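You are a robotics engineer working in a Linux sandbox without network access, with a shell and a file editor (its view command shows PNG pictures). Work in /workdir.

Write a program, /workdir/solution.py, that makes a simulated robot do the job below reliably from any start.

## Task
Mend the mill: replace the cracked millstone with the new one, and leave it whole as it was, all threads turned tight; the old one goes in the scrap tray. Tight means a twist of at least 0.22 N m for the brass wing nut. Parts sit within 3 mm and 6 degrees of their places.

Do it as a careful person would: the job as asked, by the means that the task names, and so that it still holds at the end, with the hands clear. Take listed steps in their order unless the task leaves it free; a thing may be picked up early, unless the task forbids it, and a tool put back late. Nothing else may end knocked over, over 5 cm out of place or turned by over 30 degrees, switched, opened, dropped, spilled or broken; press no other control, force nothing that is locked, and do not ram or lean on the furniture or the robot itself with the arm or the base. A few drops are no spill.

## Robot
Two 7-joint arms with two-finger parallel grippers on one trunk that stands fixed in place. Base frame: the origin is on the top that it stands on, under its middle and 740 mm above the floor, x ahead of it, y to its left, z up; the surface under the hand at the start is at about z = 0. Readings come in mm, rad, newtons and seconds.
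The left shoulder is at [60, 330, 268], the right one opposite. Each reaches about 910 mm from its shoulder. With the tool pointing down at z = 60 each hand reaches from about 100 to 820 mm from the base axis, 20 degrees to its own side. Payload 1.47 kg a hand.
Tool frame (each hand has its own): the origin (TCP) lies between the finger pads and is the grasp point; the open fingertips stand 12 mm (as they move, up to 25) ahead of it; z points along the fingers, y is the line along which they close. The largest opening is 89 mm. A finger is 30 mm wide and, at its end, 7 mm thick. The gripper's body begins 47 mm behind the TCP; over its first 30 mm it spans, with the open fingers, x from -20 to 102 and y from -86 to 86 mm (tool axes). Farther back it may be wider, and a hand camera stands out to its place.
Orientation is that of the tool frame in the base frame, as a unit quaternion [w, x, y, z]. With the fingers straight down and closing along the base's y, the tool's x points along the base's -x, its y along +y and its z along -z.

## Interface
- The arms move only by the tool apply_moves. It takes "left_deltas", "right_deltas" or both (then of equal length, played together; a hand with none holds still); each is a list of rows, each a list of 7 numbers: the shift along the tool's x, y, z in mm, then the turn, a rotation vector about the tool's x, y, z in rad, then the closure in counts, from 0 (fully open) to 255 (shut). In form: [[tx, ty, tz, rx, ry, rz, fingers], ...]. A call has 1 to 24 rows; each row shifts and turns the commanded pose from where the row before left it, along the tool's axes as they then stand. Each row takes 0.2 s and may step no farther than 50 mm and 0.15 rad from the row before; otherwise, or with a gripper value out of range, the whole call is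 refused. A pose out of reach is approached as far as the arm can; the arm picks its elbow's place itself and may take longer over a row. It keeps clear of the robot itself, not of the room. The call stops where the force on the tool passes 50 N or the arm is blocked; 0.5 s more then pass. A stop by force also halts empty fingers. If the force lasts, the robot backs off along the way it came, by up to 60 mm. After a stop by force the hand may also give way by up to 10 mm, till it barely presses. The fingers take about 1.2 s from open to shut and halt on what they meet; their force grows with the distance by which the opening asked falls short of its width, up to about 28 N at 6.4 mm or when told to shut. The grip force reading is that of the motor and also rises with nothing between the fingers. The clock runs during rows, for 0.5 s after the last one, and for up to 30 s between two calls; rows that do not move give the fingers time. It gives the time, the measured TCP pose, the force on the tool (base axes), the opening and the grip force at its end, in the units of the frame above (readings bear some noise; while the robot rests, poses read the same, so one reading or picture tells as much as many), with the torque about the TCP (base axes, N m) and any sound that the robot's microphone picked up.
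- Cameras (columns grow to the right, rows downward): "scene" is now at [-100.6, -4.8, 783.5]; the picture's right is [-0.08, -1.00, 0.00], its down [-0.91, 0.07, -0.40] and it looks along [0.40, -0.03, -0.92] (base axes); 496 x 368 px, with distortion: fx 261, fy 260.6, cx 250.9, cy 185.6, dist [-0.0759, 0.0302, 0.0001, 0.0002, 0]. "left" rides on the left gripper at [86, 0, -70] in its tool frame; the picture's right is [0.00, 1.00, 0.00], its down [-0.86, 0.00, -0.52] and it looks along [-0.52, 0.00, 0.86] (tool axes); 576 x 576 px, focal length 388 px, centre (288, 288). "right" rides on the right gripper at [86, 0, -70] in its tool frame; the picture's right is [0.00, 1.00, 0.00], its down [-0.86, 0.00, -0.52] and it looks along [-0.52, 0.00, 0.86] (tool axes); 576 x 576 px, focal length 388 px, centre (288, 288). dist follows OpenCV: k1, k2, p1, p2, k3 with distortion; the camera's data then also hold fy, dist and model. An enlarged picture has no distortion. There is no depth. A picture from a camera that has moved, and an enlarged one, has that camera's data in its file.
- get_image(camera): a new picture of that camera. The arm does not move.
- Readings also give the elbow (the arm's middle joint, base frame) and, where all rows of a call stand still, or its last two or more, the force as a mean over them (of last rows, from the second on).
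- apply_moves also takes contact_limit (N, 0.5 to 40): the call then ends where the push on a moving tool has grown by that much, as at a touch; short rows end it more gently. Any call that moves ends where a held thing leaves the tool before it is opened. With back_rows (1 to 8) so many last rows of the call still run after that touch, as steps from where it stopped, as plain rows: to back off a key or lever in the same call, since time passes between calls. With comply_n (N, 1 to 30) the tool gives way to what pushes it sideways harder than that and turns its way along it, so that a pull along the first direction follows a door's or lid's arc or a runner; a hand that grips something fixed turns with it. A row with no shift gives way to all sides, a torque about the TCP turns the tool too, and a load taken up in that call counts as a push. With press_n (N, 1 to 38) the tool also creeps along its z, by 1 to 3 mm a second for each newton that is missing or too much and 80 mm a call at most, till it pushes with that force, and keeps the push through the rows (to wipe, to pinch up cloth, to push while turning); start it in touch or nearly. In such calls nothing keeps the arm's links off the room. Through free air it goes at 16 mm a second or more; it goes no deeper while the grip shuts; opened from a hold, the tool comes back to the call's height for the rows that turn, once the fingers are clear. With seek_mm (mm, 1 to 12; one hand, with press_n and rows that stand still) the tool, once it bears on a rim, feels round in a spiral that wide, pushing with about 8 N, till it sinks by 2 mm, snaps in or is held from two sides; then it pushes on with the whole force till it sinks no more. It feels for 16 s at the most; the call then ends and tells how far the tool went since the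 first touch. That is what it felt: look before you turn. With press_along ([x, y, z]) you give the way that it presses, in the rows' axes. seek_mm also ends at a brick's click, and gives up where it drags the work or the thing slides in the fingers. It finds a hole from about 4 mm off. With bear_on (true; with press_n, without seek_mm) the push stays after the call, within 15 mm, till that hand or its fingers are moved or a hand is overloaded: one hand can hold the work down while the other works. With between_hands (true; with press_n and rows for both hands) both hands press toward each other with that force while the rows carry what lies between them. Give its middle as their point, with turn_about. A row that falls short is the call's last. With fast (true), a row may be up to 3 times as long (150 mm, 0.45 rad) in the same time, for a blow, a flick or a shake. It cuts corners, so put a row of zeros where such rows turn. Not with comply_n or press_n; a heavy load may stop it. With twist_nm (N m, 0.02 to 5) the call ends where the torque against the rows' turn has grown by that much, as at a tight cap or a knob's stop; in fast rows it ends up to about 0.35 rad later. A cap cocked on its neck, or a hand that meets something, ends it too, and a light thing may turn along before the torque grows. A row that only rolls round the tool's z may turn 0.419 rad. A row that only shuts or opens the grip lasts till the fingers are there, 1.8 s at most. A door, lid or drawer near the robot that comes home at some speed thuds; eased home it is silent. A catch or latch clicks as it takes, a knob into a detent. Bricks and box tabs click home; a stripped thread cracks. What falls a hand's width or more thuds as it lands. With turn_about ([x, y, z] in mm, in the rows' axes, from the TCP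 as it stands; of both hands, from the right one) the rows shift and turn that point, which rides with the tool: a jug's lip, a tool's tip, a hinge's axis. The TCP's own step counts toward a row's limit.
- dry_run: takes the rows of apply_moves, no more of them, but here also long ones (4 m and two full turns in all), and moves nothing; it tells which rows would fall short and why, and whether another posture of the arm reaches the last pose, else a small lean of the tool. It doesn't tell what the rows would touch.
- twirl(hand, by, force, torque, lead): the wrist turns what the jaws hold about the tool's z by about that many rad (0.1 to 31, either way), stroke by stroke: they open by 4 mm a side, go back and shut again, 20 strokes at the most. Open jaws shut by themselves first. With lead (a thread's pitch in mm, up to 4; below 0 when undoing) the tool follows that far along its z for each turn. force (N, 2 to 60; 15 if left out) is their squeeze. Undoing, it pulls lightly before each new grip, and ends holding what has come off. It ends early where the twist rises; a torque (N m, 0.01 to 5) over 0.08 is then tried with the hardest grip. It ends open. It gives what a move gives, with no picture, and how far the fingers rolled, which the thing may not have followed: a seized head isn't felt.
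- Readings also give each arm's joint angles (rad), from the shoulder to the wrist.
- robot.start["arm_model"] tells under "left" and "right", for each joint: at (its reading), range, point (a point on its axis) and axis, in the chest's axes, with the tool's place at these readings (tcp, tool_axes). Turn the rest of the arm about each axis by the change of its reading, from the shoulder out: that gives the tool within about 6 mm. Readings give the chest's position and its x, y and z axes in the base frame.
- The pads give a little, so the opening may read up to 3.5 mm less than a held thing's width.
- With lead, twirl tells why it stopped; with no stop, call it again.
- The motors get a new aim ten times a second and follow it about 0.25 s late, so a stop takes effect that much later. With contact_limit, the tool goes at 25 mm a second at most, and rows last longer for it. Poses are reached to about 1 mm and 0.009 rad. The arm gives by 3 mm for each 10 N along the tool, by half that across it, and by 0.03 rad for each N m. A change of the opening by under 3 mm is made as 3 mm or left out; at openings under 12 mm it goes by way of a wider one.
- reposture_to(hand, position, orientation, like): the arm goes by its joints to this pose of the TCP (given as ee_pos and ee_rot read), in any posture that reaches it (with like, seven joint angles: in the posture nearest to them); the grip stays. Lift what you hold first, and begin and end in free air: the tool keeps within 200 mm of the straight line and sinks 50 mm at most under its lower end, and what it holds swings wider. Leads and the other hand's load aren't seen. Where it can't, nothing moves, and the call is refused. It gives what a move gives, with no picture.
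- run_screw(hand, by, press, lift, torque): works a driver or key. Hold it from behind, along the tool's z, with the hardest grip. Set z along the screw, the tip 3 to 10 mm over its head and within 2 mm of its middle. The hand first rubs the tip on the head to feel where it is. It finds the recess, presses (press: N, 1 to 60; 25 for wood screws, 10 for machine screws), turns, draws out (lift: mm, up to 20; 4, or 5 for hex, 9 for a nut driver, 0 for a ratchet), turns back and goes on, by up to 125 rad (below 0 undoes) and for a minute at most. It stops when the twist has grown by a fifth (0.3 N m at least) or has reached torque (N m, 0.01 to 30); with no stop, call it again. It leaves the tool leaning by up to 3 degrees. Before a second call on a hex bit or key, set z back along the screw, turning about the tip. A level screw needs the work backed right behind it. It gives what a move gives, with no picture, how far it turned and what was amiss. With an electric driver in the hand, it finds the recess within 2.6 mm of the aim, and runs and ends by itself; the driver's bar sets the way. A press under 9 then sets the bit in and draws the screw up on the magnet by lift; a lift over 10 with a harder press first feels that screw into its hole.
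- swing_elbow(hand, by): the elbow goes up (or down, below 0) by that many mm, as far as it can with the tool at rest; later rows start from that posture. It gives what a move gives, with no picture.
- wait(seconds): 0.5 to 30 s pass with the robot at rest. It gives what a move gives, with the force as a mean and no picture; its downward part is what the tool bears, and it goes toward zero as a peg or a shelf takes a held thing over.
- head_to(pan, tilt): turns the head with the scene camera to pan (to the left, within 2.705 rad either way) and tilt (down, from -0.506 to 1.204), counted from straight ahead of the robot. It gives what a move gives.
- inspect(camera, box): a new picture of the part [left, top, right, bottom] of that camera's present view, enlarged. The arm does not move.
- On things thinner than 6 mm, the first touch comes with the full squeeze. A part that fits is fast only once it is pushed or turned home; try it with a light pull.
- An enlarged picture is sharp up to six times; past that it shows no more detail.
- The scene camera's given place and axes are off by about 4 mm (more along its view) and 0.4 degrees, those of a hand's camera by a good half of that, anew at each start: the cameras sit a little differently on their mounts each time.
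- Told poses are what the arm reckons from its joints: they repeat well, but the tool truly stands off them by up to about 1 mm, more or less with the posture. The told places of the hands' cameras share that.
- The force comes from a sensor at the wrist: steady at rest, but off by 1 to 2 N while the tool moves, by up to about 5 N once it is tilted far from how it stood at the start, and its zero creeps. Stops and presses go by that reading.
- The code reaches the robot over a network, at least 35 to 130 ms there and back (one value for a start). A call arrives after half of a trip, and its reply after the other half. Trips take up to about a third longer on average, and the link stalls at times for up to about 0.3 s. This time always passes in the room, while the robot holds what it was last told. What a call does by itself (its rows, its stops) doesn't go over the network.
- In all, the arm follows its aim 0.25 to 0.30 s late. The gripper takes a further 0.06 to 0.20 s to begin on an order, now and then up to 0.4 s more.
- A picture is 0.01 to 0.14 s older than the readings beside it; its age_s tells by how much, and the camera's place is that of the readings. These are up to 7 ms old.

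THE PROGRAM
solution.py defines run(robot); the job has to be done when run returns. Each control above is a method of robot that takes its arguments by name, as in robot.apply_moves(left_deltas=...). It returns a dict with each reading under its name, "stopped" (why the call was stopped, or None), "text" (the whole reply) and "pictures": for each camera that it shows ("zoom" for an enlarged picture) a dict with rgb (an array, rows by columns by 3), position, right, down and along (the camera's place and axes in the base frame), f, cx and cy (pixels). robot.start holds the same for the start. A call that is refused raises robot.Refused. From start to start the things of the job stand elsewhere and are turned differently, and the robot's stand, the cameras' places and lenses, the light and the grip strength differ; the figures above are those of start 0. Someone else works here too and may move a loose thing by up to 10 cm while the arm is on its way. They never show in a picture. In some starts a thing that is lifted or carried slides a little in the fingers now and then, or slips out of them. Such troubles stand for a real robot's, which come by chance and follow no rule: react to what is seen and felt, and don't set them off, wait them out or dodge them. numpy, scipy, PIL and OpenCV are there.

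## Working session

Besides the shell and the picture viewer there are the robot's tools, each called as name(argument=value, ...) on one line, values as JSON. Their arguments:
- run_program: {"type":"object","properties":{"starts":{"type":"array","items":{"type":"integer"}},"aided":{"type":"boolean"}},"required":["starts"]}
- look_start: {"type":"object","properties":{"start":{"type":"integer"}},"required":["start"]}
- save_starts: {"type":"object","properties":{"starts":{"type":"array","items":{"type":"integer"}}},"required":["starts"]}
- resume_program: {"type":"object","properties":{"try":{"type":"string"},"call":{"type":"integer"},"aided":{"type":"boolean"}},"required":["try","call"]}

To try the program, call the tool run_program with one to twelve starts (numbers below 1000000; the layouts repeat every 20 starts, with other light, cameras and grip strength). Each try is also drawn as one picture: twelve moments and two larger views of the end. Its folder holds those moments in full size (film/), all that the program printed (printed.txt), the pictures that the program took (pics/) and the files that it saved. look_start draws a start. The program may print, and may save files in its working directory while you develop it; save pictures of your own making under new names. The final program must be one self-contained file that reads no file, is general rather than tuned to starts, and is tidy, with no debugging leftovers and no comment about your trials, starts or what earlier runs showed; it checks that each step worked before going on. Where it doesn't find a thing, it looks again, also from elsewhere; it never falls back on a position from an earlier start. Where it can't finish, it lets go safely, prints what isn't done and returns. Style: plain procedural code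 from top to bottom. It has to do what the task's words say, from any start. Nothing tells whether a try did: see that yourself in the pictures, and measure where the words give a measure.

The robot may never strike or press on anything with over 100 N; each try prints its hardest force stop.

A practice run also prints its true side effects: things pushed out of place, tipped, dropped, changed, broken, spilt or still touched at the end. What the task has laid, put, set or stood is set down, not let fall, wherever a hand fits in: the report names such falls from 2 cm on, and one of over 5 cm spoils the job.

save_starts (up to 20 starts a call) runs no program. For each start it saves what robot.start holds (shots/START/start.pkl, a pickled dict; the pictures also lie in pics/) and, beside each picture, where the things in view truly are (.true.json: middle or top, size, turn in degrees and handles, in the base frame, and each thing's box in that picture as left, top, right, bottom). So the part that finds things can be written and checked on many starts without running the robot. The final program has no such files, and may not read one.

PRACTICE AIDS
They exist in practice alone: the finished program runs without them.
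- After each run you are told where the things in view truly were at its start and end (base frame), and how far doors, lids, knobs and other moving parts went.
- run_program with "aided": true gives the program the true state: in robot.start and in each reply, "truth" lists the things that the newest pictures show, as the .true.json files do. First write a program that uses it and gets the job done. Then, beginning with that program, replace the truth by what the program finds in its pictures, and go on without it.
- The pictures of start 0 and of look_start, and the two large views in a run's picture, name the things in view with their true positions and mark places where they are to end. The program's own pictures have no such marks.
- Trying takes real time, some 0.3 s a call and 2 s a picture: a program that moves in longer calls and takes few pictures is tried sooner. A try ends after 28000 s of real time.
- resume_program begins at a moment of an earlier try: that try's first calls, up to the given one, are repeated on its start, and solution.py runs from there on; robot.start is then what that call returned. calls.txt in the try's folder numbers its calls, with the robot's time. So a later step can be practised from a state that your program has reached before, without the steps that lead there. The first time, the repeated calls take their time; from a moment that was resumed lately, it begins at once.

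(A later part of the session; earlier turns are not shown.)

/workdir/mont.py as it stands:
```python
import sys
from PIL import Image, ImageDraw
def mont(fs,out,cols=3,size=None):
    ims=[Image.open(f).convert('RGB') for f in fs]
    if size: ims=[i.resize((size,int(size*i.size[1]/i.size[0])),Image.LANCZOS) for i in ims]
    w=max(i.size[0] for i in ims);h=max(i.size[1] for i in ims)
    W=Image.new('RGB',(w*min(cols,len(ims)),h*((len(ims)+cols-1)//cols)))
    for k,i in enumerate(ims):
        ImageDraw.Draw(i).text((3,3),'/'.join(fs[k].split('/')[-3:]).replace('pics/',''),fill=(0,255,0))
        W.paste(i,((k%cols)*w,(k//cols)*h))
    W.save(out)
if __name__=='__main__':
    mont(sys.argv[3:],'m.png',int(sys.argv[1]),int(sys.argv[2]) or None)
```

```bash
cd /workdir
cat > aided.py <<'EOF'
import numpy as np
from scipy.spatial.transform import Rotation as Rot
np.set_printoptions(precision=1,suppress=True,linewidth=200)
S={'g':{'left':0,'right':0},'held':None,'last':{}}
SH={'left':np.array([60,330.]),'right':np.array([60,-330.])}
def pose(h):
    r=S['r'];q=r[h+'_ee_rot']
    return np.array(r[h+'_ee_pos'],float), Rot.from_quat([q[1],q[2],q[3],q[0]]).as_matrix()
def down(yaw=0,pitch=0):
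    return (Rot.from_euler('z',yaw,degrees=True)*Rot.from_euler('y',180+pitch,degrees=True)).as_matrix()
def yawof(R): return np.degrees(np.arctan2(-R[0,1],R[1,1]))
def az(h,p): return np.degrees(np.arctan2(p[1]-SH[h][1],p[0]-SH[h][0]))
def call(name,**k):
    r=getattr(S['robot'],name)(**k)
    if 'clock' in r: S['r']=r
    ex=[l[:160] for l in r['text'].split('\n') if not l.startswith(('left','right','chest','head','clock','stopped in row','taken','every row'))]
    if ex: print('   text:',ex)
    if r['stopped'] and 'as much as was asked' not in r['stopped']: print('   STOP',r['stopped'][:200])
    for o in r.get('truth',[]):
        if 'centre' not in o or 'jar' in o['name']: continue
        n=o['name'];new=(np.array(o['centre']),o['yaw'],o['tilt']);old=S['last'].get(n)
        if old is not None and np.linalg.norm(new[0]-old[0])>6 and n not in S.get('mine',()): print('   MOVED',S['r']['clock'],n,old,new)
        S['last'][n]=new
    if S['held'] and 'clock' in r:
        h,n,rel=S['held'];p,R=pose(h);now=R.T@(S['last'][n][0]-p)
        if np.linalg.norm(now-rel)>1.9: print('   SLID',r['clock'],n,rel,now,S['last'][n],'tcp',p,'w',r[h+'_grip_width']);S['held']=(h,n,now)
    return r
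def st(tag,h,n=None):
    r=S['r'];p,R=pose(h)
    print(tag,r['clock'],p,'yaw %.1f'%yawof(R),'F',r[h+'_wrist_force'],'Tz',r[h+'_torque'][2],'w',r[h+'_grip_width'],'stop' if r['stopped'] else '',S['last'].get(n,''))
def rows(h,rs,**k):
    for i in range(0,len(rs),24):
        ch=[list(map(float,x))+[S['g'][h]] for x in rs[i:i+24]]
        r=call('apply_moves',**{h+'_deltas':ch},**k)
        p0,R=S[h];p=p0
        for x in ch:
            p=p+R@np.array(x[:3]);R=R@Rot.from_rotvec(x[3:6]).as_matrix()
        S[h]=(p,R);m=pose(h)
        if r['stopped'] or 'press_n' in k or 'comply_n' in k or np.linalg.norm(m[0]-p)>3:
            S[h]=m
            if 'contact_limit' in k and np.linalg.norm(p-p0)>1:
                u=(p-p0)/np.linalg.norm(p-p0);S[h]=(p0+u*((m[0]-p0)@u),m[1])
            if r['stopped']: break
    return r
def wrist(h):
    j=np.degrees(S['r'][h+'_joint angles'][6]);e=180+(j if h=='left' else -j);p,R=S[h]
    a=yawof(R)-az(h,p);return a+360*round((e-a)/360)
def go(h,p,yaw=None,step=40,**k):
    p=np.array(p,float);p0,R0=S[h];y0=yawof(R0)
    if yaw is None: d=0
    else: d=(yaw-az(h,p))%360-wrist(h)+(az(h,p)-az(h,p0)+180)%360-180
    n=int(max(1,np.ceil(np.linalg.norm(p-p0)/step),np.ceil(abs(d)/8)))
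    E=Rot.from_matrix(down(y0).T@R0).as_rotvec();rs=[];Ra=R0
    for i in range(1,n+1):
        Rb=down(y0+d*i/n)@Rot.from_rotvec(E*(1-i/n)).as_matrix()
        rs.append(list(Ra.T@(p-p0)/n)+list(Rot.from_matrix(Ra.T@Rb).as_rotvec()));Ra=Rb
    return rows(h,rs,**k)
def roll(h,deg,dz=0,n=None,**k):
    n=n or int(np.ceil(abs(np.radians(deg))/0.41))
    return rows(h,[[0,0,-dz/n,0,0,-np.radians(deg)/n]]*n,**k)
def jaw(h,w,wait=True):
    S['g'][h]=float(np.clip((89.5-w)/0.353,0,255)) if w else 255
    if w: S['held']=None
    if wait: rows(h,[[0]*6]*2)
def pic(h): return call('get_image',camera=h)
def where(n): return S['last'][n][0]
def best(h,p,ys,pref=180):
    return min(ys,key=lambda y:abs((y-az(h,p))%360-pref))
class Lost(Exception): pass
def hold(h,n,w):
    jaw(h,0);p,R=pose(h);S['held']=(h,n,R.T@(where(n)-p));S['w']=w;st('grip',h,n);chk(h)
def chk(h):
    if abs(S['r'][h+'_grip_width']-S['w'])>4:
        n=S['held'][1];S['held']=None;call('wait',seconds=2);pic(h);pic('scene');st('LOST',h,n);raise Lost
def carry(h,p,yaw=None,**k):
    r=go(h,p,yaw,**k);chk(h);return r
def fetch(h,n,z,ys,w,op):
    for i in range(3):
        c=where(n);y=best(h,c,ys(S['last'][n][1]));jaw(h,op,False)
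        go(h,[c[0],c[1],pose(h)[0][2]],y);go(h,[c[0],c[1],z+70],y);pic(h)
        if np.linalg.norm(where(n)-c)<3: break
    S['mine']=[n];go(h,[c[0],c[1],z],y,step=10,contact_limit=8);hold(h,n,w);return y
def park(h,n,xy,z,op,f):
    carry(h,[xy[0],xy[1],pose(h)[0][2]]);carry(h,[xy[0],xy[1],z+15]);pic(h)
    carry(h,[xy[0],xy[1],z-10],step=2,contact_limit=f);st('parked',h,n);jaw(h,op);go(h,[xy[0],xy[1],z+60]);pic(h);go(h,[xy[0],xy[1],260]);S['mine']=[]
def insert(h,n,m,z0,z1,yaw,f):
    carry(h,[*pose(h)[0][:2],z0+25]);carry(h,[m[0],m[1],z0+25],yaw);pic(h)
    carry(h,[m[0],m[1],z0+4]);r=carry(h,[m[0],m[1],z1],step=3,contact_limit=f);st('in',h,n)
    for i in range(3):
        if pose(h)[0][2]<z1+6: break
        rows(h,[[0]*6]*2,press_n=8,seek_mm=4);st('seek',h,n);p=pose(h)[0]
        carry(h,[p[0],p[1],z1],step=3,contact_limit=f);st('in',h,n)
    pic(h)
def job():
    NUT,HOP,OLD,NEW,CR='brass wing nut','mill hopper','cracked millstone','new millstone','mill crank'
    m=where(HOP)[:2];h='left'
    go('right',[300,-450,380],-120)
    p=pose(h)[0];go(h,[(p[0]+m[0])/2,(p[1]+m[1])/2,350],180);jaw(h,56,False)
    go(h,[*m,260],90);z=171;S['mine']=[NUT]
    y0=best(h,m,[90,270],90)
    for i in range(20):
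        if i: roll(h,-180)
        go(h,[*m,z],y0);jaw(h,0);roll(h,180,0.625);z+=0.625
        if i>8:
            r=rows(h,[[0,0,-1,0,0,0]]*4,contact_limit=4)
            if not r['stopped']: break
        jaw(h,56)
    print('strokes',i+1);pic(h);hold(h,NUT,16.5)
    carry(h,[*m,205],step=8);park(h,NUT,m+[170,330],27,50,3)
    jaw(h,80,False);y=best(h,m,[90,270]);go(h,[*m,260],y);S['mine']=[HOP];go(h,[*m,152],y);hold(h,HOP,53.5)
    carry(h,[*m,225],step=8);park(h,HOP,m+[170,220],48,80,3)
    jaw(h,50,False);y=best(h,m,[60,120,240,300]);go(h,[*m,260],y);S['mine']=[OLD,CR];go(h,[*m,135],y);go(h,[*m,120],y,step=3,contact_limit=5);hold(h,OLD,28)
    carry(h,[*m,240],step=10);pic('scene');t=where('scrap tray');carry(h,[t[0],t[1],200]);pic(h);t=where('scrap tray');park(h,OLD,t[:2],68,50,6)
    c=where(NEW);h2='right' if np.linalg.norm(c[:2]-SH['right'])>200 else 'left'
    if h2=='right': go(h,[m[0]+100,m[1]+330,350],180)
    else: go(h,[m[0],m[1]-50,300],180)
    y=fetch(h2,NEW,61,lambda a:[a+90+60*k for k in range(6)],28,60)
    y=best(h2,m,[60*k for k in range(6)])
    insert(h2,NEW,m,223,117,y,6);jaw(h2,50);go(h2,[*m,260]);pic(h2);S['mine']=[]
    if h2=='right': go('right',[300,-450,380],-120)
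    cy=S['last'][CR][1];t=where(OLD);ys=[cy+90+k for k in (60,120,240,300)];y=best(h,t,ys);jaw(h,60,False)
    go(h,[t[0],t[1],260],y);go(h,[t[0],t[1],120],y);pic(h);t=where(OLD);S['mine']=[CR,OLD];go(h,[t[0],t[1],54],y,step=10,contact_limit=5);hold(h,CR,42)
    carry(h,[t[0],t[1],90],step=5);carry(h,[t[0],t[1],200]);carry(h,[*m,200],y-cy-90);pic(h)
    insert(h,CR,m,130,117,y-cy-90,5);jaw(h,60);go(h,[*m,260]);pic(h);st('crank',h,CR);S['mine']=[]
    y=fetch(h,HOP,48,lambda a:[a,a+180],53.5,80)
    insert(h,HOP,m,210,150,best(h,m,[90,270]),4);jaw(h,80);go(h,[*m,260]);pic(h);st('hopper',h,HOP);S['mine']=[]
    y=fetch(h,NUT,27,lambda a:[a,a+180],16.5,50)
    y0=best(h,m,[90,270],270)
    insert(h,NUT,m,189,176,y0,3);S['held']=None
    for i in range(20):
        r=roll(h,-180,-0.625,n=12,twist_nm=0.3);st('screw',h,NUT)
        if r['stopped']: break
        jaw(h,56);roll(h,180);go(h,[*m,pose(h)[0][2]],y0);jaw(h,0)
    call('wait',seconds=1);st('tight',h,NUT);jaw(h,56);go(h,[*m,300]);pic(h);st('end',h,NUT)
def run(robot):
    S['robot']=robot;S['r']=robot.start
    for h in ('left','right'): S[h]=pose(h)
    pic('scene')
    try: job()
    except Lost: print('lost')
EOF
cp aided.py solution.py
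```

```text
(no output)
```

run_program(starts=[1], aided=true)

```text
start 1: the program ran to its end; ended at 454 s after 238 calls; force stops 0; side effects: none; picture: runs/011_start1/film.png
truly, at the start (base frame, mm): new millstone middle [217.0, -197.0, 24.0], turned -64.0 degrees; mill crank middle [330.0, 5.0, 109.0], turned -90.0 degrees; mill hopper middle [330.0, 10.0, 124.0], turned -90.0 degrees; brass wing nut middle [330.0, 10.0, 155.0], turned -90.0 degrees; cracked millstone middle [330.0, 10.0, 80.0], turned -90.0 degrees; scrap tray top [300.0, 220.0, 4.0], turned -90.0 degrees; scrap tray middle [300.0, 220.0, 11.0], turned -90.0 degrees; corn mill leaflet middle [560.0, -304.0, 133.0], turned -82.0 degrees
truly, at the end (base frame, mm): new millstone middle [329.0, 10.0, 80.0], turned -29.0 degrees; mill crank middle [330.0, 5.0, 109.0], turned -90.0 degrees; mill hopper middle [330.0, 10.0, 124.0], turned -130.0 degrees; brass wing nut middle [330.0, 10.0, 156.0], turned 81.0 degrees; cracked millstone middle [300.0, 220.0, 28.0], turned -90.0 degrees; scrap tray top [300.0, 220.0, 4.0], turned -90.0 degrees; scrap tray middle [300.0, 220.0, 11.0], turned -90.0 degrees; corn mill leaflet middle [560.0, -304.0, 133.0], turned -82.0 degrees

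in 320.0 [329.7  10.3 187.6] yaw -90.5 F [-0.4, 0.4, 0.3] Tz 0.01 w 16.8 stop (array([330.,   9., 171.]), 90.0, 1)
   text: ['the left tool went since the first touch: [-0.5, 0.9, -8.3]']
   STOP stopped in row 2 (left hand): it sank and bears again, or is held from two sides; the commanded pose is now the measured one
seek 322.9 [329.4  11.4 179.3] yaw -90.4 F [0.4, -0.2, 0.4] Tz -0.01 w 16.8 stop (array([330.,  10., 163.]), 90.0, 0)
in 324.0 [329.4  11.4 179.3] yaw -90.5 F [0.6, -0.3, 0.0] Tz -0.01 w 16.8 stop (array([330.,  10., 163.]), 90.0, 0)
screw 327.2 [329.3   9.7 178.6] yaw 89.2 F [0.7, -4.0, 0.7] Tz 0.04 w 16.8  (array([330.,  10., 162.]), -90.0, 0)
screw 337.7 [329.5  10.5 176.3] yaw 90.1 F [-3.8, 2.5, 1.7] Tz 0.04 w 16.8  (array([330.,  10., 162.]), 90.0, 0)
screw 347.8 [329.6  10.5 174.1] yaw 90.0 F [-3.9, 3.2, 3.1] Tz 0.04 w 16.8  (array([330.,  10., 161.]), -90.0, 0)
screw 358.3 [329.8  10.3 170.4] yaw 89.7 F [-3.3, 0.6, 1.0] Tz 0.04 w 16.8  (array([330.,  10., 161.]), 90.0, 0)
screw 368.1 [329.6   8.9 168.3] yaw 90.0 F [-2.0, -0.4, 4.0] Tz 0.05 w 16.1  (array([330.,  10., 160.]), -71.0, 0)
screw 378.2 [329.4   9.9 166. ] yaw 89.5 F [-0.8, 0.7, 3.0] Tz 0.06 w 16.3  (array([330.,  10., 159.]), 111.0, 0)
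screw 388.1 [329.7  10.3 164.7] yaw 89.2 F [-0.5, 0.5, 3.2] Tz 0.06 w 16.3  (array([330.,  10., 159.]), -70.0, 0)
screw 398.9 [329.7  10.  162.3] yaw 89.4 F [-0.6, 0.2, 3.9] Tz 0.04 w 16.1  (array([330.,  10., 158.]), 111.0, 0)
screw 408.9 [329.5  10.  158.4] yaw 89.7 F [-1.7, 0.6, 5.8] Tz 0.07 w 15.6  (array([330.,  10., 157.]), -69.0, 0)
   STOP stopped in row 2 (left hand): the held thing left the tool; the commanded pose is now the measured one
screw 419.6 [329.5  11.5 161.2] yaw 89.6 F [3.8, 6.3, 1.2] Tz 0.07 w 16.1  (array([330.,  10., 157.]), 110.0, 0)
screw 429.8 [329.4  10.8 162.7] yaw 89.4 F [2.0, 3.0, 3.3] Tz 0.06 w 15.6  (array([330.,  10., 156.]), -69.0, 0)
screw 440.1 [329.3  10.9 162.7] yaw 89.7 F [2.0, 3.5, 4.7] Tz 0.08 w 16.1  (array([330.,  10., 156.]), 111.0, 0)
   STOP stopped in row 4 (left hand): the torque grew by the amount asked; the commanded pose is now the measured one
screw 448.7 [329.3   9.6 162.8] yaw -112.2 F [-0.4, -0.1, 0.3] Tz -0.08 w 16.3 stop (array([330.,  10., 156.]), 81.0, 0)
tight 450.3 [329.3   9.6 162.8] yaw -112.2 F [-0.3, -0.1, 0.0] Tz 0.03 w 16.3  (array([330.,  10., 156.]), 81.0, 0)
end 453.6 [329.9  10.1 300.6] yaw -112.2 F [0.0, -0.2, -0.6] Tz 0.01 w 55.6  (array([330.,  10., 156.]), 81.0, 0)
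```

```bash
cd /workdir; head -n -22 runs/011_start1/printed.txt | cut -c1-220
```

```text
strokes 13
grip 137.1 [329.8   9.6 183.1] yaw -90.6 F [-0.2, 0.4, -0.4] Tz 0.01 w 16.1  (array([330.,   9., 167.]), 69.0, 0)
parked 146.5 [500.3 339.5  28.4] yaw -90.2 F [-0.4, 0.1, 0.6] Tz 0.0 w 16.1 stop (array([501., 340.,  12.]), 69.0, 0)
grip 160.7 [329.2  11.1 150.2] yaw 89.7 F [0.0, -0.1, 0.0] Tz -0.01 w 53.2  (array([329.,  10., 124.]), -91.0, 0)
parked 170.2 [500.3 230.7  46.3] yaw 89.7 F [0.0, 0.1, 0.3] Tz 0.0 w 53.2 stop (array([501., 230.,  20.]), -91.0, 0)
grip 181.2 [329.9  10.  120.1] yaw 120.0 F [-0.8, -1.0, 0.0] Tz -0.02 w 28.1  (array([330.,  10.,  80.]), -90.0, 0)
   SLID 186.4 cracked millstone [ 0.3 -0.1 40.1] [ 0.2 -0.3 43.5] (array([300., 220., 156.]), -90.0, 0) tcp [299.9 219.9 199.5] w 28.1
parked 191.2 [299.8 220.1  71.4] yaw 120.0 F [-0.5, 0.1, -6.0] Tz 0.01 w 28.1 stop (array([300., 220.,  28.]), -90.0, 0)
grip 208.4 [ 217.5 -195.8   61.4] yaw -154.2 F [0.6, -1.4, 0.9] Tz -0.01 w 28.1  (array([ 217., -196.,   24.]), -64.0, 0)
in 218.2 [330.7  11.2 178.9] yaw -120.0 F [-0.1, -0.9, -4.3] Tz 0.01 w 28.1 stop (array([330.,  11., 141.]), -30.0, 0)
   text: ['the right tool went since the first touch: [-0.3, -0.5, -1.1]']
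seek 242.7 [330.4  10.6 116.5] yaw -118.7 F [-2.4, -1.3, 7.0] Tz -0.16 w 28.1  (array([330.,  10.,  80.]), -29.0, 0)
in 243.6 [330.8  11.1 116.4] yaw -118.6 F [-2.4, -0.2, 5.0] Tz -0.06 w 28.1  (array([330.,  10.,  80.]), -29.0, 0)
grip 260.3 [299.3 219.5  55. ] yaw 120.1 F [0.3, 0.4, -0.1] Tz 0.01 w 42.0  (array([299., 215.,  57.]), -90.0, 0)
in 272.5 [329.5  10.  116.7] yaw 120.1 F [0.1, 0.1, -1.7] Tz 0.0 w 42.0  (array([330.,   5., 119.]), -90.0, 0)
crank 276.3 [329.5  10.4 259. ] yaw 120.1 F [-0.1, 0.0, -0.2] Tz -0.01 w 59.5  (array([330.,   5., 109.]), -90.0, 0)
grip 285.5 [500.4 229.5  46.6] yaw 88.9 F [0.1, -0.1, 0.3] Tz -0.02 w 53.2  (array([501., 230.,  20.]), -91.0, 0)
in 296.2 [329.6  10.7 150.4] yaw 89.9 F [-0.2, -0.2, 0.3] Tz 0.01 w 53.2  (array([330.,  11., 124.]), -90.0, 0)
hopper 300.1 [329.5  10.  259.1] yaw 89.9 F [-0.1, 0.0, -0.1] Tz -0.02 w 79.6  (array([330.,  11., 124.]), -90.0, 0)
grip 313.0 [501.5 340.1  27.7] yaw -111.2 F [0.0, 0.2, 0.0] Tz 0.0 w 16.8  (array([501., 339.,  12.]), 69.0, 0)
```

```bash
cd /workdir
python3 - <<'EOF'
s=open('aided.py').read()
s=s.replace("""    for i in range(20):
        r=roll(h,-180,-0.625,n=12,twist_nm=0.3);st('screw',h,NUT)
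        if r['stopped']: break
        jaw(h,56);roll(h,180);go(h,[*m,pose(h)[0][2]],y0);jaw(h,0)""","""    z=178
    for i in range(20):
        r=roll(h,-180,-0.625,n=12,twist_nm=0.35);z-=0.625
        if i<2 or i>10: st('screw',h,NUT)
        if r['stopped']: break
        jaw(h,56);roll(h,180);S[h]=pose(h);go(h,[*m,z],y0);jaw(h,0)""")
s=s.replace("    if wait: rows(h,[[0]*6]*2)","    if wait: rows(h,[[0]*6]*2)\n    if w and wait: S[h]=pose(h)")
s=s.replace("    pic('scene')\n    try","    pic('scene');import time;t0=time.time()\n    try").replace("    except Lost: print('lost')","    except Lost: print('lost')\n    print('real',time.time()-t0)\n    print('\\n'*1200)")
open('aided.py','w').write(s)
EOF
cp aided.py solution.py
```

```text
(no output)
```

run_program(starts=[2,3,4,5,6,7], aided=true)

```text
start 2: the program ran to its end; ended at 436 s after 237 calls; force stops 0; side effects: none; picture: runs/012_start2/film.png
truly, at the start (base frame, mm): new millstone middle [331.0, -303.0, 24.0], turned -38.0 degrees; mill crank middle [330.0, -45.0, 109.0], turned -90.0 degrees; mill hopper middle [330.0, -40.0, 124.0], turned -90.0 degrees; brass wing nut middle [330.0, -40.0, 155.0], turned -90.0 degrees; cracked millstone middle [330.0, -40.0, 80.0], turned -90.0 degrees; scrap tray top [300.0, 170.0, 4.0], turned -90.0 degrees; scrap tray middle [300.0, 170.0, 11.0], turned -90.0 degrees; corn mill leaflet middle [577.0, -253.0, 133.0], turned -100.0 degrees
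truly, at the end (base frame, mm): new millstone middle [329.0, -40.0, 80.0], turned 30.0 degrees; mill crank middle [329.0, -46.0, 109.0], turned -91.0 degrees; mill hopper middle [330.0, -40.0, 124.0], turned -90.0 degrees; brass wing nut middle [330.0, -40.0, 155.0], turned 57.0 degrees; cracked millstone middle [299.0, 171.0, 28.0], turned -90.0 degrees; scrap tray top [300.0, 170.0, 4.0], turned -90.0 degrees; scrap tray middle [300.0, 170.0, 11.0], turned -90.0 degrees; corn mill leaflet middle [577.0, -253.0, 133.0], turned -100.0 degrees

in 289.0 [330.7 -40.5 152.9] yaw 90.2 F [-0.4, -0.1, 0.0] Tz 0.01 w 53.0 stop (array([330., -40., 124.]), -90.0, 0)
hopper 292.0 [328.9 -39.7 259.9] yaw 90.3 F [-0.4, -0.3, -0.8] Tz 0.01 w 79.6  (array([330., -40., 124.]), -90.0, 0)
grip 303.9 [500.5 290.5  26.8] yaw -111.2 F [-0.4, -0.4, -0.4] Tz 0.0 w 16.7  (array([500., 290.,  12.]), 69.0, 0)
in 312.7 [330.1 -39.7 178.3] yaw -90.2 F [-0.2, 0.1, -0.3] Tz 0.01 w 16.7 stop (array([330., -40., 163.]), 90.0, 0)
screw 315.9 [329.9 -39.9 178. ] yaw 90.0 F [-0.5, -0.5, -0.1] Tz 0.04 w 16.7  (array([330., -40., 162.]), -89.0, 0)
screw 325.4 [330.2 -39.9 176.7] yaw 89.9 F [-0.1, 0.5, 2.2] Tz 0.05 w 16.7  (array([330., -40., 162.]), 91.0, 0)
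screw 423.0 [330.2 -40.7 170.3] yaw 89.8 F [-0.8, -2.4, 2.0] Tz 0.07 w 16.7  (array([330., -40., 156.]), 86.0, 0)
   STOP stopped in row 5 (left hand): the torque grew by the amount asked; the commanded pose is now the measured one
screw 431.0 [329.9 -40.3 169.6] yaw -132.5 F [-0.5, 0.2, -0.8] Tz -0.11 w 16.7 stop (array([330., -40., 155.]), 57.0, 0)
tight 432.6 [329.9 -40.3 169.6] yaw -132.5 F [-0.6, 1.1, 0.1] Tz -0.08 w 16.7  (array([330., -40., 155.]), 57.0, 0)
end 435.9 [331.  -38.8 300. ] yaw -132.4 F [1.0, 0.1, -0.6] Tz 0.02 w 55.8  (array([330., -40., 155.]), 57.0, 0)
real 694.6594820022583

start 3: the program ran to its end; ended at 238 s after 138 calls; force stops 0; side effects: none; picture: runs/012_start3/film.png
truly, at the start (base frame, mm): new millstone middle [435.0, -110.0, 24.0], turned -159.0 degrees; mill crank middle [330.0, 55.0, 109.0], turned -90.0 degrees; mill hopper middle [330.0, 60.0, 124.0], turned -90.0 degrees; brass wing nut middle [330.0, 60.0, 155.0], turned -90.0 degrees; cracked millstone middle [330.0, 60.0, 80.0], turned -90.0 degrees; scrap tray top [300.0, 270.0, 4.0], turned -90.0 degrees; scrap tray middle [300.0, 270.0, 11.0], turned -90.0 degrees; corn mill leaflet middle [637.0, -221.0, 133.0], turned -91.0 degrees
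truly, at the end (base frame, mm): new millstone middle [433.0, -111.0, 24.0], turned -158.0 degrees; mill crank middle [299.0, 264.0, 57.0], turned -89.0 degrees; mill hopper middle [498.0, 277.0, 20.0], turned -90.0 degrees; cracked millstone middle [299.0, 270.0, 28.0], turned -90.0 degrees; scrap tray top [300.0, 270.0, 4.0], turned -90.0 degrees; corn mill leaflet middle [637.0, -221.0, 133.0], turned -91.0 degrees; canning jar middle [700.0, 460.0, 84.0], turned -76.0 degrees; scrap tray middle [300.0, 270.0, 11.0], turned -90.0 degrees; canning jar middle [520.0, 660.0, 63.0], turned -104.0 degrees; canning jar middle [660.0, 580.0, 63.0], turned -90.0 degrees
strokes 16
grip 162.6 [330.6  60.3 184. ] yaw -90.2 F [4.5, 0.3, -1.9] Tz 0.0 w 16.0  (array([330.,  60., 166.]), -111.0, 1)
parked 171.2 [499.5 388.6  29.4] yaw -89.9 F [-0.4, 0.1, 0.7] Tz -0.01 w 16.0 stop (array([499., 388.,  12.]), -111.0, 1)
grip 185.1 [330.3  61.3 153.4] yaw 89.8 F [2.6, 1.1, 0.2] Tz -0.01 w 53.2  (array([329.,  60., 124.]), -90.0, 0)
parked 194.7 [499.2 279.4  49.3] yaw 89.8 F [0.1, 0.0, 0.5] Tz -0.01 w 53.2 stop (array([498., 277.,  20.]), -90.0, 0)
grip 206.3 [330.6  59.3 119.9] yaw 120.2 F [1.3, 1.5, 0.4] Tz 0.03 w 28.0  (array([329.,  60.,  80.]), -90.0, 0)
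parked 216.3 [300.3 269.5  67.9] yaw 120.2 F [0.3, 0.2, -5.6] Tz 0.0 w 28.0 stop (array([299., 270.,  28.]), -90.0, 0)
grip 234.0 [ 433.4 -109.    61.1] yaw -128.7 F [0.9, -1.0, -0.2] Tz -0.02 w 28.0  (array([ 433., -109.,   24.]), -159.0, 0)
   STOP stopped in row 4 (right hand): the held thing left the tool; the commanded pose is now the measured one
   SLID 235.2 new millstone [-0.2 -0.3 37.1] [ -1.5   1.9 148.4] (array([ 433., -111.,   24.]), -158.0, 0) tcp [ 432.6 -108.3  172.4] w 0.0
LOST 237.8 [ 432.6 -108.3  172.3] yaw -128.7 F [0.2, -0.2, -0.4] Tz -0.01 w 0.0  (array([ 433., -111.,   24.]), -158.0, 0)
lost
real 393.1318516731262

start 4: the program ran to its end; ended at 205 s after 119 calls; force stops 0; side effects: none; picture: runs/012_start4/film.png
truly, at the start (base frame, mm): new millstone middle [120.0, -153.0, 24.0], turned 51.0 degrees; mill crank middle [330.0, 55.0, 109.0], turned -90.0 degrees; mill hopper middle [330.0, 60.0, 124.0], turned -90.0 degrees; brass wing nut middle [330.0, 60.0, 155.0], turned -90.0 degrees; cracked millstone middle [330.0, 60.0, 80.0], turned -90.0 degrees; scrap tray top [300.0, 270.0, 4.0], turned -90.0 degrees; corn mill leaflet middle [629.0, -147.0, 133.0], turned -90.0 degrees; scrap tray middle [300.0, 270.0, 11.0], turned -90.0 degrees
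truly, at the end (base frame, mm): new millstone middle [120.0, -153.0, 24.0], turned 51.0 degrees; mill crank middle [301.0, 264.0, 57.0], turned -90.0 degrees; mill hopper middle [501.0, 280.0, 20.0], turned -90.0 degrees; brass wing nut middle [502.0, 389.0, 12.0], turned 70.0 degrees; cracked millstone middle [301.0, 269.0, 28.0], turned -90.0 degrees; scrap tray top [300.0, 270.0, 4.0], turned -90.0 degrees
strokes 13
grip 132.3 [329.4  59.4 183.3] yaw -90.5 F [0.1, 0.0, -0.4] Tz 0.0 w 16.1  (array([330.,  60., 168.]), 69.0, 0)
parked 141.3 [501.7 387.8  27.3] yaw -90.2 F [-0.5, 0.1, 0.5] Tz 0.0 w 16.1 stop (array([502., 389.,  12.]), 70.0, 0)
grip 155.0 [329.5  60.4 152.2] yaw 90.0 F [-0.1, 0.0, 0.2] Tz 0.0 w 53.2  (array([330.,  60., 124.]), -90.0, 0)
parked 165.6 [500.8 279.7  48.3] yaw 90.0 F [0.0, 0.1, 0.2] Tz 0.01 w 53.2 stop (array([501., 280.,  20.]), -90.0, 0)
grip 177.3 [329.1  61.  119.2] yaw 119.8 F [-0.6, -1.2, -0.1] Tz -0.02 w 27.9  (array([330.,  60.,  80.]), -90.0, 0)
parked 188.0 [299.6 270.6  68. ] yaw 119.7 F [0.3, 0.2, -6.1] Tz 0.01 w 27.9 stop (array([301., 269.,  28.]), -90.0, 0)
grip 201.7 [ 121.5 -153.3  253.4] yaw 81.1 F [0.2, 0.1, -0.1] Tz 0.0 w 0.0  (array([ 120., -153.,   24.]), 51.0, 0)
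LOST 204.3 [ 121.5 -153.3  253.4] yaw 81.1 F [0.0, -0.1, -0.2] Tz 0.01 w 0.0  (array([ 120., -153.,   24.]), 51.0, 0)
lost
real 346.5841450691223

start 5: the program ran to its end; ended at 280 s after 167 calls; force stops 0; side effects: none; picture: runs/012_start5/film.png
truly, at the start (base frame, mm): new millstone middle [296.0, -345.0, 24.0], turned -82.0 degrees; mill crank middle [330.0, -95.0, 109.0], turned -90.0 degrees; mill hopper middle [330.0, -90.0, 124.0], turned -90.0 degrees; brass wing nut middle [330.0, -90.0, 155.0], turned -90.0 degrees; cracked millstone middle [330.0, -90.0, 80.0], turned -90.0 degrees; scrap tray top [300.0, 120.0, 4.0], turned -90.0 degrees; corn mill leaflet middle [562.0, -402.0, 133.0], turned -100.0 degrees; scrap tray middle [300.0, 120.0, 11.0], turned -90.0 degrees
truly, at the end (base frame, mm): new millstone middle [330.0, -90.0, 80.0], turned -30.0 degrees; mill crank middle [331.0, -96.0, 109.0], turned -89.0 degrees; mill hopper middle [330.0, -90.0, 124.0], turned -90.0 degrees; brass wing nut middle [440.0, 237.0, 12.0], turned 75.0 degrees; cracked millstone middle [300.0, 120.0, 28.0], turned -90.0 degrees; scrap tray top [300.0, 120.0, 4.0], turned -90.0 degrees; canning jar middle [700.0, 310.0, 84.0], turned -76.0 degrees; scrap tray middle [300.0, 120.0, 11.0], turned -90.0 degrees; canning jar middle [660.0, 430.0, 63.0], turned -90.0 degrees; canning jar middle [520.0, 510.0, 63.0], turned -104.0 degrees; corn mill leaflet middle [562.0, -402.0, 133.0], turned -100.0 degrees
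, -90.0, 0)
parked 182.4 [300.  120.6  70. ] yaw 119.9 F [0.2, -0.4, -5.0] Tz 0.0 w 28.1 stop (array([300., 120.,  28.]), -90.0, 0)
grip 197.5 [ 297.2 -344.1   62. ] yaw -172.0 F [1.2, 0.0, 0.1] Tz 0.0 w 28.1  (array([ 296., -344.,   24.]), -82.0, 0)
in 213.2 [331.3 -90.1 118.1] yaw -120.2 F [0.4, 0.5, -3.5] Tz 0.0 w 28.1 stop (array([330., -90.,  80.]), -30.0, 0)
grip 229.0 [299.7 121.2  52.5] yaw 119.9 F [0.5, -0.7, 0.4] Tz 0.0 w 42.1  (array([300., 115.,  57.]), -90.0, 0)
in 240.6 [329.3 -89.1 116.5] yaw 119.9 F [0.5, -0.2, -1.7] Tz 0.0 w 42.1  (array([329., -95., 121.]), -90.0, 0)
crank 243.5 [330.4 -89.5 259.5] yaw 119.9 F [0.3, -0.4, 0.1] Tz 0.0 w 59.6  (array([331., -96., 109.]), -89.0, 0)
grip 252.5 [499.9 129.2  46.6] yaw 89.9 F [0.3, 0.0, 0.5] Tz 0.0 w 53.1  (array([500., 129.,  20.]), -90.0, 0)
in 262.4 [330.7 -90.7 150.8] yaw 90.0 F [0.2, -0.2, 0.7] Tz 0.0 w 53.1 stop (array([330., -90., 124.]), -90.0, 0)
hopper 265.1 [329.3 -89.4 259.9] yaw 90.0 F [-0.3, -0.3, -0.2] Tz 0.0 w 79.6  (array([330., -90., 124.]), -90.0, 0)
grip 277.1 [500.6 240.   26.8] yaw -109.8 F [0.4, -0.2, 0.4] Tz 0.0 w 0.0  (array([440., 237.,  12.]), 75.0, 0)
LOST 279.7 [500.6 240.   26.8] yaw -109.8 F [0.6, -0.3, 0.5] Tz 0.0 w 0.0  (array([440., 237.,  12.]), 75.0, 0)
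lost
real 456.1621587276459

start 6: the program ran to its end; ended at 212 s after 119 calls; force stops 0; side effects: none; picture: runs/012_start6/film.png
truly, at the start (base frame, mm): new millstone middle [60.0, -151.0, 24.0], turned -64.0 degrees; mill crank middle [230.0, -95.0, 109.0], turned -90.0 degrees; mill hopper middle [230.0, -90.0, 124.0], turned -90.0 degrees; brass wing nut middle [230.0, -90.0, 155.0], turned -90.0 degrees; cracked millstone middle [230.0, -90.0, 80.0], turned -90.0 degrees; scrap tray top [200.0, 120.0, 4.0], turned -90.0 degrees; corn mill leaflet middle [448.0, -326.0, 133.0], turned -88.0 degrees; scrap tray middle [200.0, 120.0, 11.0], turned -90.0 degrees
truly, at the end (base frame, mm): new millstone middle [60.0, -151.0, 24.0], turned -64.0 degrees; mill crank middle [201.0, 115.0, 57.0], turned -90.0 degrees; mill hopper middle [399.0, 130.0, 20.0], turned -90.0 degrees; brass wing nut middle [401.0, 238.0, 12.0], turned 70.0 degrees; cracked millstone middle [201.0, 120.0, 28.0], turned -90.0 degrees; scrap tray top [200.0, 120.0, 4.0], turned -90.0 degrees; corn mill leaflet middle [448.0, -326.0, 133.0], turned -88.0 degrees; scrap tray middle [200.0, 120.0, 11.0], turned -90.0 degrees
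strokes 13
grip 140.1 [229.5 -89.7 181.7] yaw -89.8 F [1.0, 2.5, -1.8] Tz -0.01 w 16.0  (array([230., -90., 166.]), 70.0, 1)
parked 148.4 [400.8 238.1  26.9] yaw -90.1 F [0.1, -0.2, 0.4] Tz -0.01 w 16.0 stop (array([401., 238.,  12.]), 69.0, 0)
grip 161.2 [229.3 -89.9 152.2] yaw 90.0 F [0.4, -0.2, 0.1] Tz 0.0 w 53.2  (array([230., -90., 124.]), -90.0, 0)
parked 171.2 [399.4 129.5  48.2] yaw 90.0 F [0.1, -0.2, 0.4] Tz -0.01 w 53.2 stop (array([399., 130.,  20.]), -90.0, 0)
grip 183.4 [230.2 -89.6 120.3] yaw 120.1 F [1.4, -0.3, -0.2] Tz 0.06 w 27.9  (array([230., -90.,  80.]), -90.0, 0)
parked 194.6 [200.6 120.8  68.3] yaw 120.0 F [0.2, -0.1, -6.1] Tz -0.01 w 27.9 stop (array([201., 121.,  28.]), -90.0, 0)
grip 208.9 [  60.4 -150.6  272.2] yaw 86.2 F [-0.2, 0.0, 0.1] Tz -0.01 w 0.0  (array([  60., -151.,   24.]), -64.0, 0)
LOST 211.5 [  60.4 -150.6  272.2] yaw 86.2 F [-0.1, 0.1, 0.1] Tz -0.01 w 0.0  (array([  60., -151.,   24.]), -64.0, 0)
lost
real 344.109384059906

start 7: the program ran to its end; ended at 138 s after 78 calls; force stops 0; side effects: none; picture: runs/012_start7/film.png
truly, at the start (base frame, mm): new millstone middle [345.0, -196.0, 24.0], turned 8.0 degrees; mill crank middle [330.0, 5.0, 109.0], turned -90.0 degrees; mill hopper middle [330.0, 10.0, 124.0], turned -90.0 degrees; brass wing nut middle [330.0, 10.0, 155.0], turned -90.0 degrees; cracked millstone middle [330.0, 10.0, 80.0], turned -90.0 degrees; scrap tray top [300.0, 220.0, 4.0], turned -90.0 degrees; scrap tray middle [300.0, 220.0, 11.0], turned -90.0 degrees; corn mill leaflet middle [610.0, -275.0, 133.0], turned -105.0 degrees; canning jar middle [700.0, 410.0, 84.0], turned -76.0 degrees
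truly, at the end (base frame, mm): new millstone middle [345.0, -196.0, 24.0], turned 8.0 degrees; mill crank middle [330.0, 5.0, 109.0], turned -90.0 degrees; mill hopper middle [330.0, 10.0, 124.0], turned -90.0 degrees; brass wing nut middle [536.0, 447.0, 12.0], turned 72.0 degrees; cracked millstone middle [330.0, 10.0, 80.0], turned -90.0 degrees; scrap tray top [300.0, 220.0, 4.0], turned -90.0 degrees; canning jar middle [700.0, 410.0, 84.0], turned -76.0 degrees; canning jar middle [660.0, 530.0, 63.0], turned -90.0 degrees; canning jar middle [520.0, 610.0, 63.0], turned -104.0 degrees; scrap tray middle [300.0, 220.0, 11.0], turned -90.0 degrees
strokes 13
grip 131.0 [330.   10.3 183.7] yaw -90.2 F [-0.4, 0.2, -0.2] Tz 0.0 w 16.0  (array([330.,  10., 168.]), 70.0, 1)
   text: ['heard: thud']
   STOP stopped in row 10 (left hand): the held thing left the tool; the commanded pose is now the measured one
   SLID 134.9 brass wing nut [-0.3  0.  15.7] [110.7  35.4 190.4] (array([536., 450.,  13.]), 74.0, 14) tcp [500.8 340.5 204.1] w 0.0
LOST 137.4 [500.7 340.4 204.1] yaw -90.2 F [-0.2, 0.2, 0.0] Tz 0.0 w 0.0  (array([536., 447.,  12.]), 72.0, 0)
lost
real 226.26383590698242
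```

```bash
cd /workdir
for i in 2 3 4 5 6 7; do echo == $i; grep -E 'SLID|MOVED|STOP|text|strokes' runs/012_start$i/printed.txt | cut -c1-220; done; tail -12 runs/012_start5/calls.txt | tr '\n' ';'; python3 mont.py 2 0 runs/012_start4/film/11* runs/012_start6/film/11*; ls runs/012_start4/film
```

```text
== 2
strokes 13
   text: ['the right tool went since the first touch: [-1.5, 0.2, -1.0]']
   STOP stopped in row 5 (left hand): the torque grew by the amount asked; the commanded pose is now the measured one
== 3
strokes 16
   STOP stopped in row 4 (right hand): the held thing left the tool; the commanded pose is now the measured one
   SLID 235.2 new millstone [-0.2 -0.3 37.1] [ -1.5   1.9 148.4] (array([ 433., -111.,   24.]), -158.0, 0) tcp [ 432.6 -108.3  172.4] w 0.0
== 4
strokes 13
== 5
strokes 13
== 6
strokes 13
== 7
strokes 13
   text: ['heard: thud']
   STOP stopped in row 10 (left hand): the held thing left the tool; the commanded pose is now the measured one
   SLID 134.9 brass wing nut [-0.3  0.  15.7] [110.7  35.4 190.4] (array([536., 450.,  13.]), 74.0, 14) tcp [500.8 340.5 204.1] w 0.0
156 262.5 s get_image;157 263.9 s apply_moves;158 265.1 s apply_moves;159 265.1 s get_image;160 270.1 s apply_moves;161 271.8 s apply_moves;162 271.9 s get_image;163 275.3 s apply_moves;164 277.1 s apply_moves;165 279.7 s wait;166 279.7 s get_image;167 279.8 s get_image;00_0s.png
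01_15s.png
02_34s.png
03_47s.png
04_66s.png
05_83s.png
06_101s.png
07_121s.png
08_145s.png
09_163s.png
10_191s.png
11_205s.png
```

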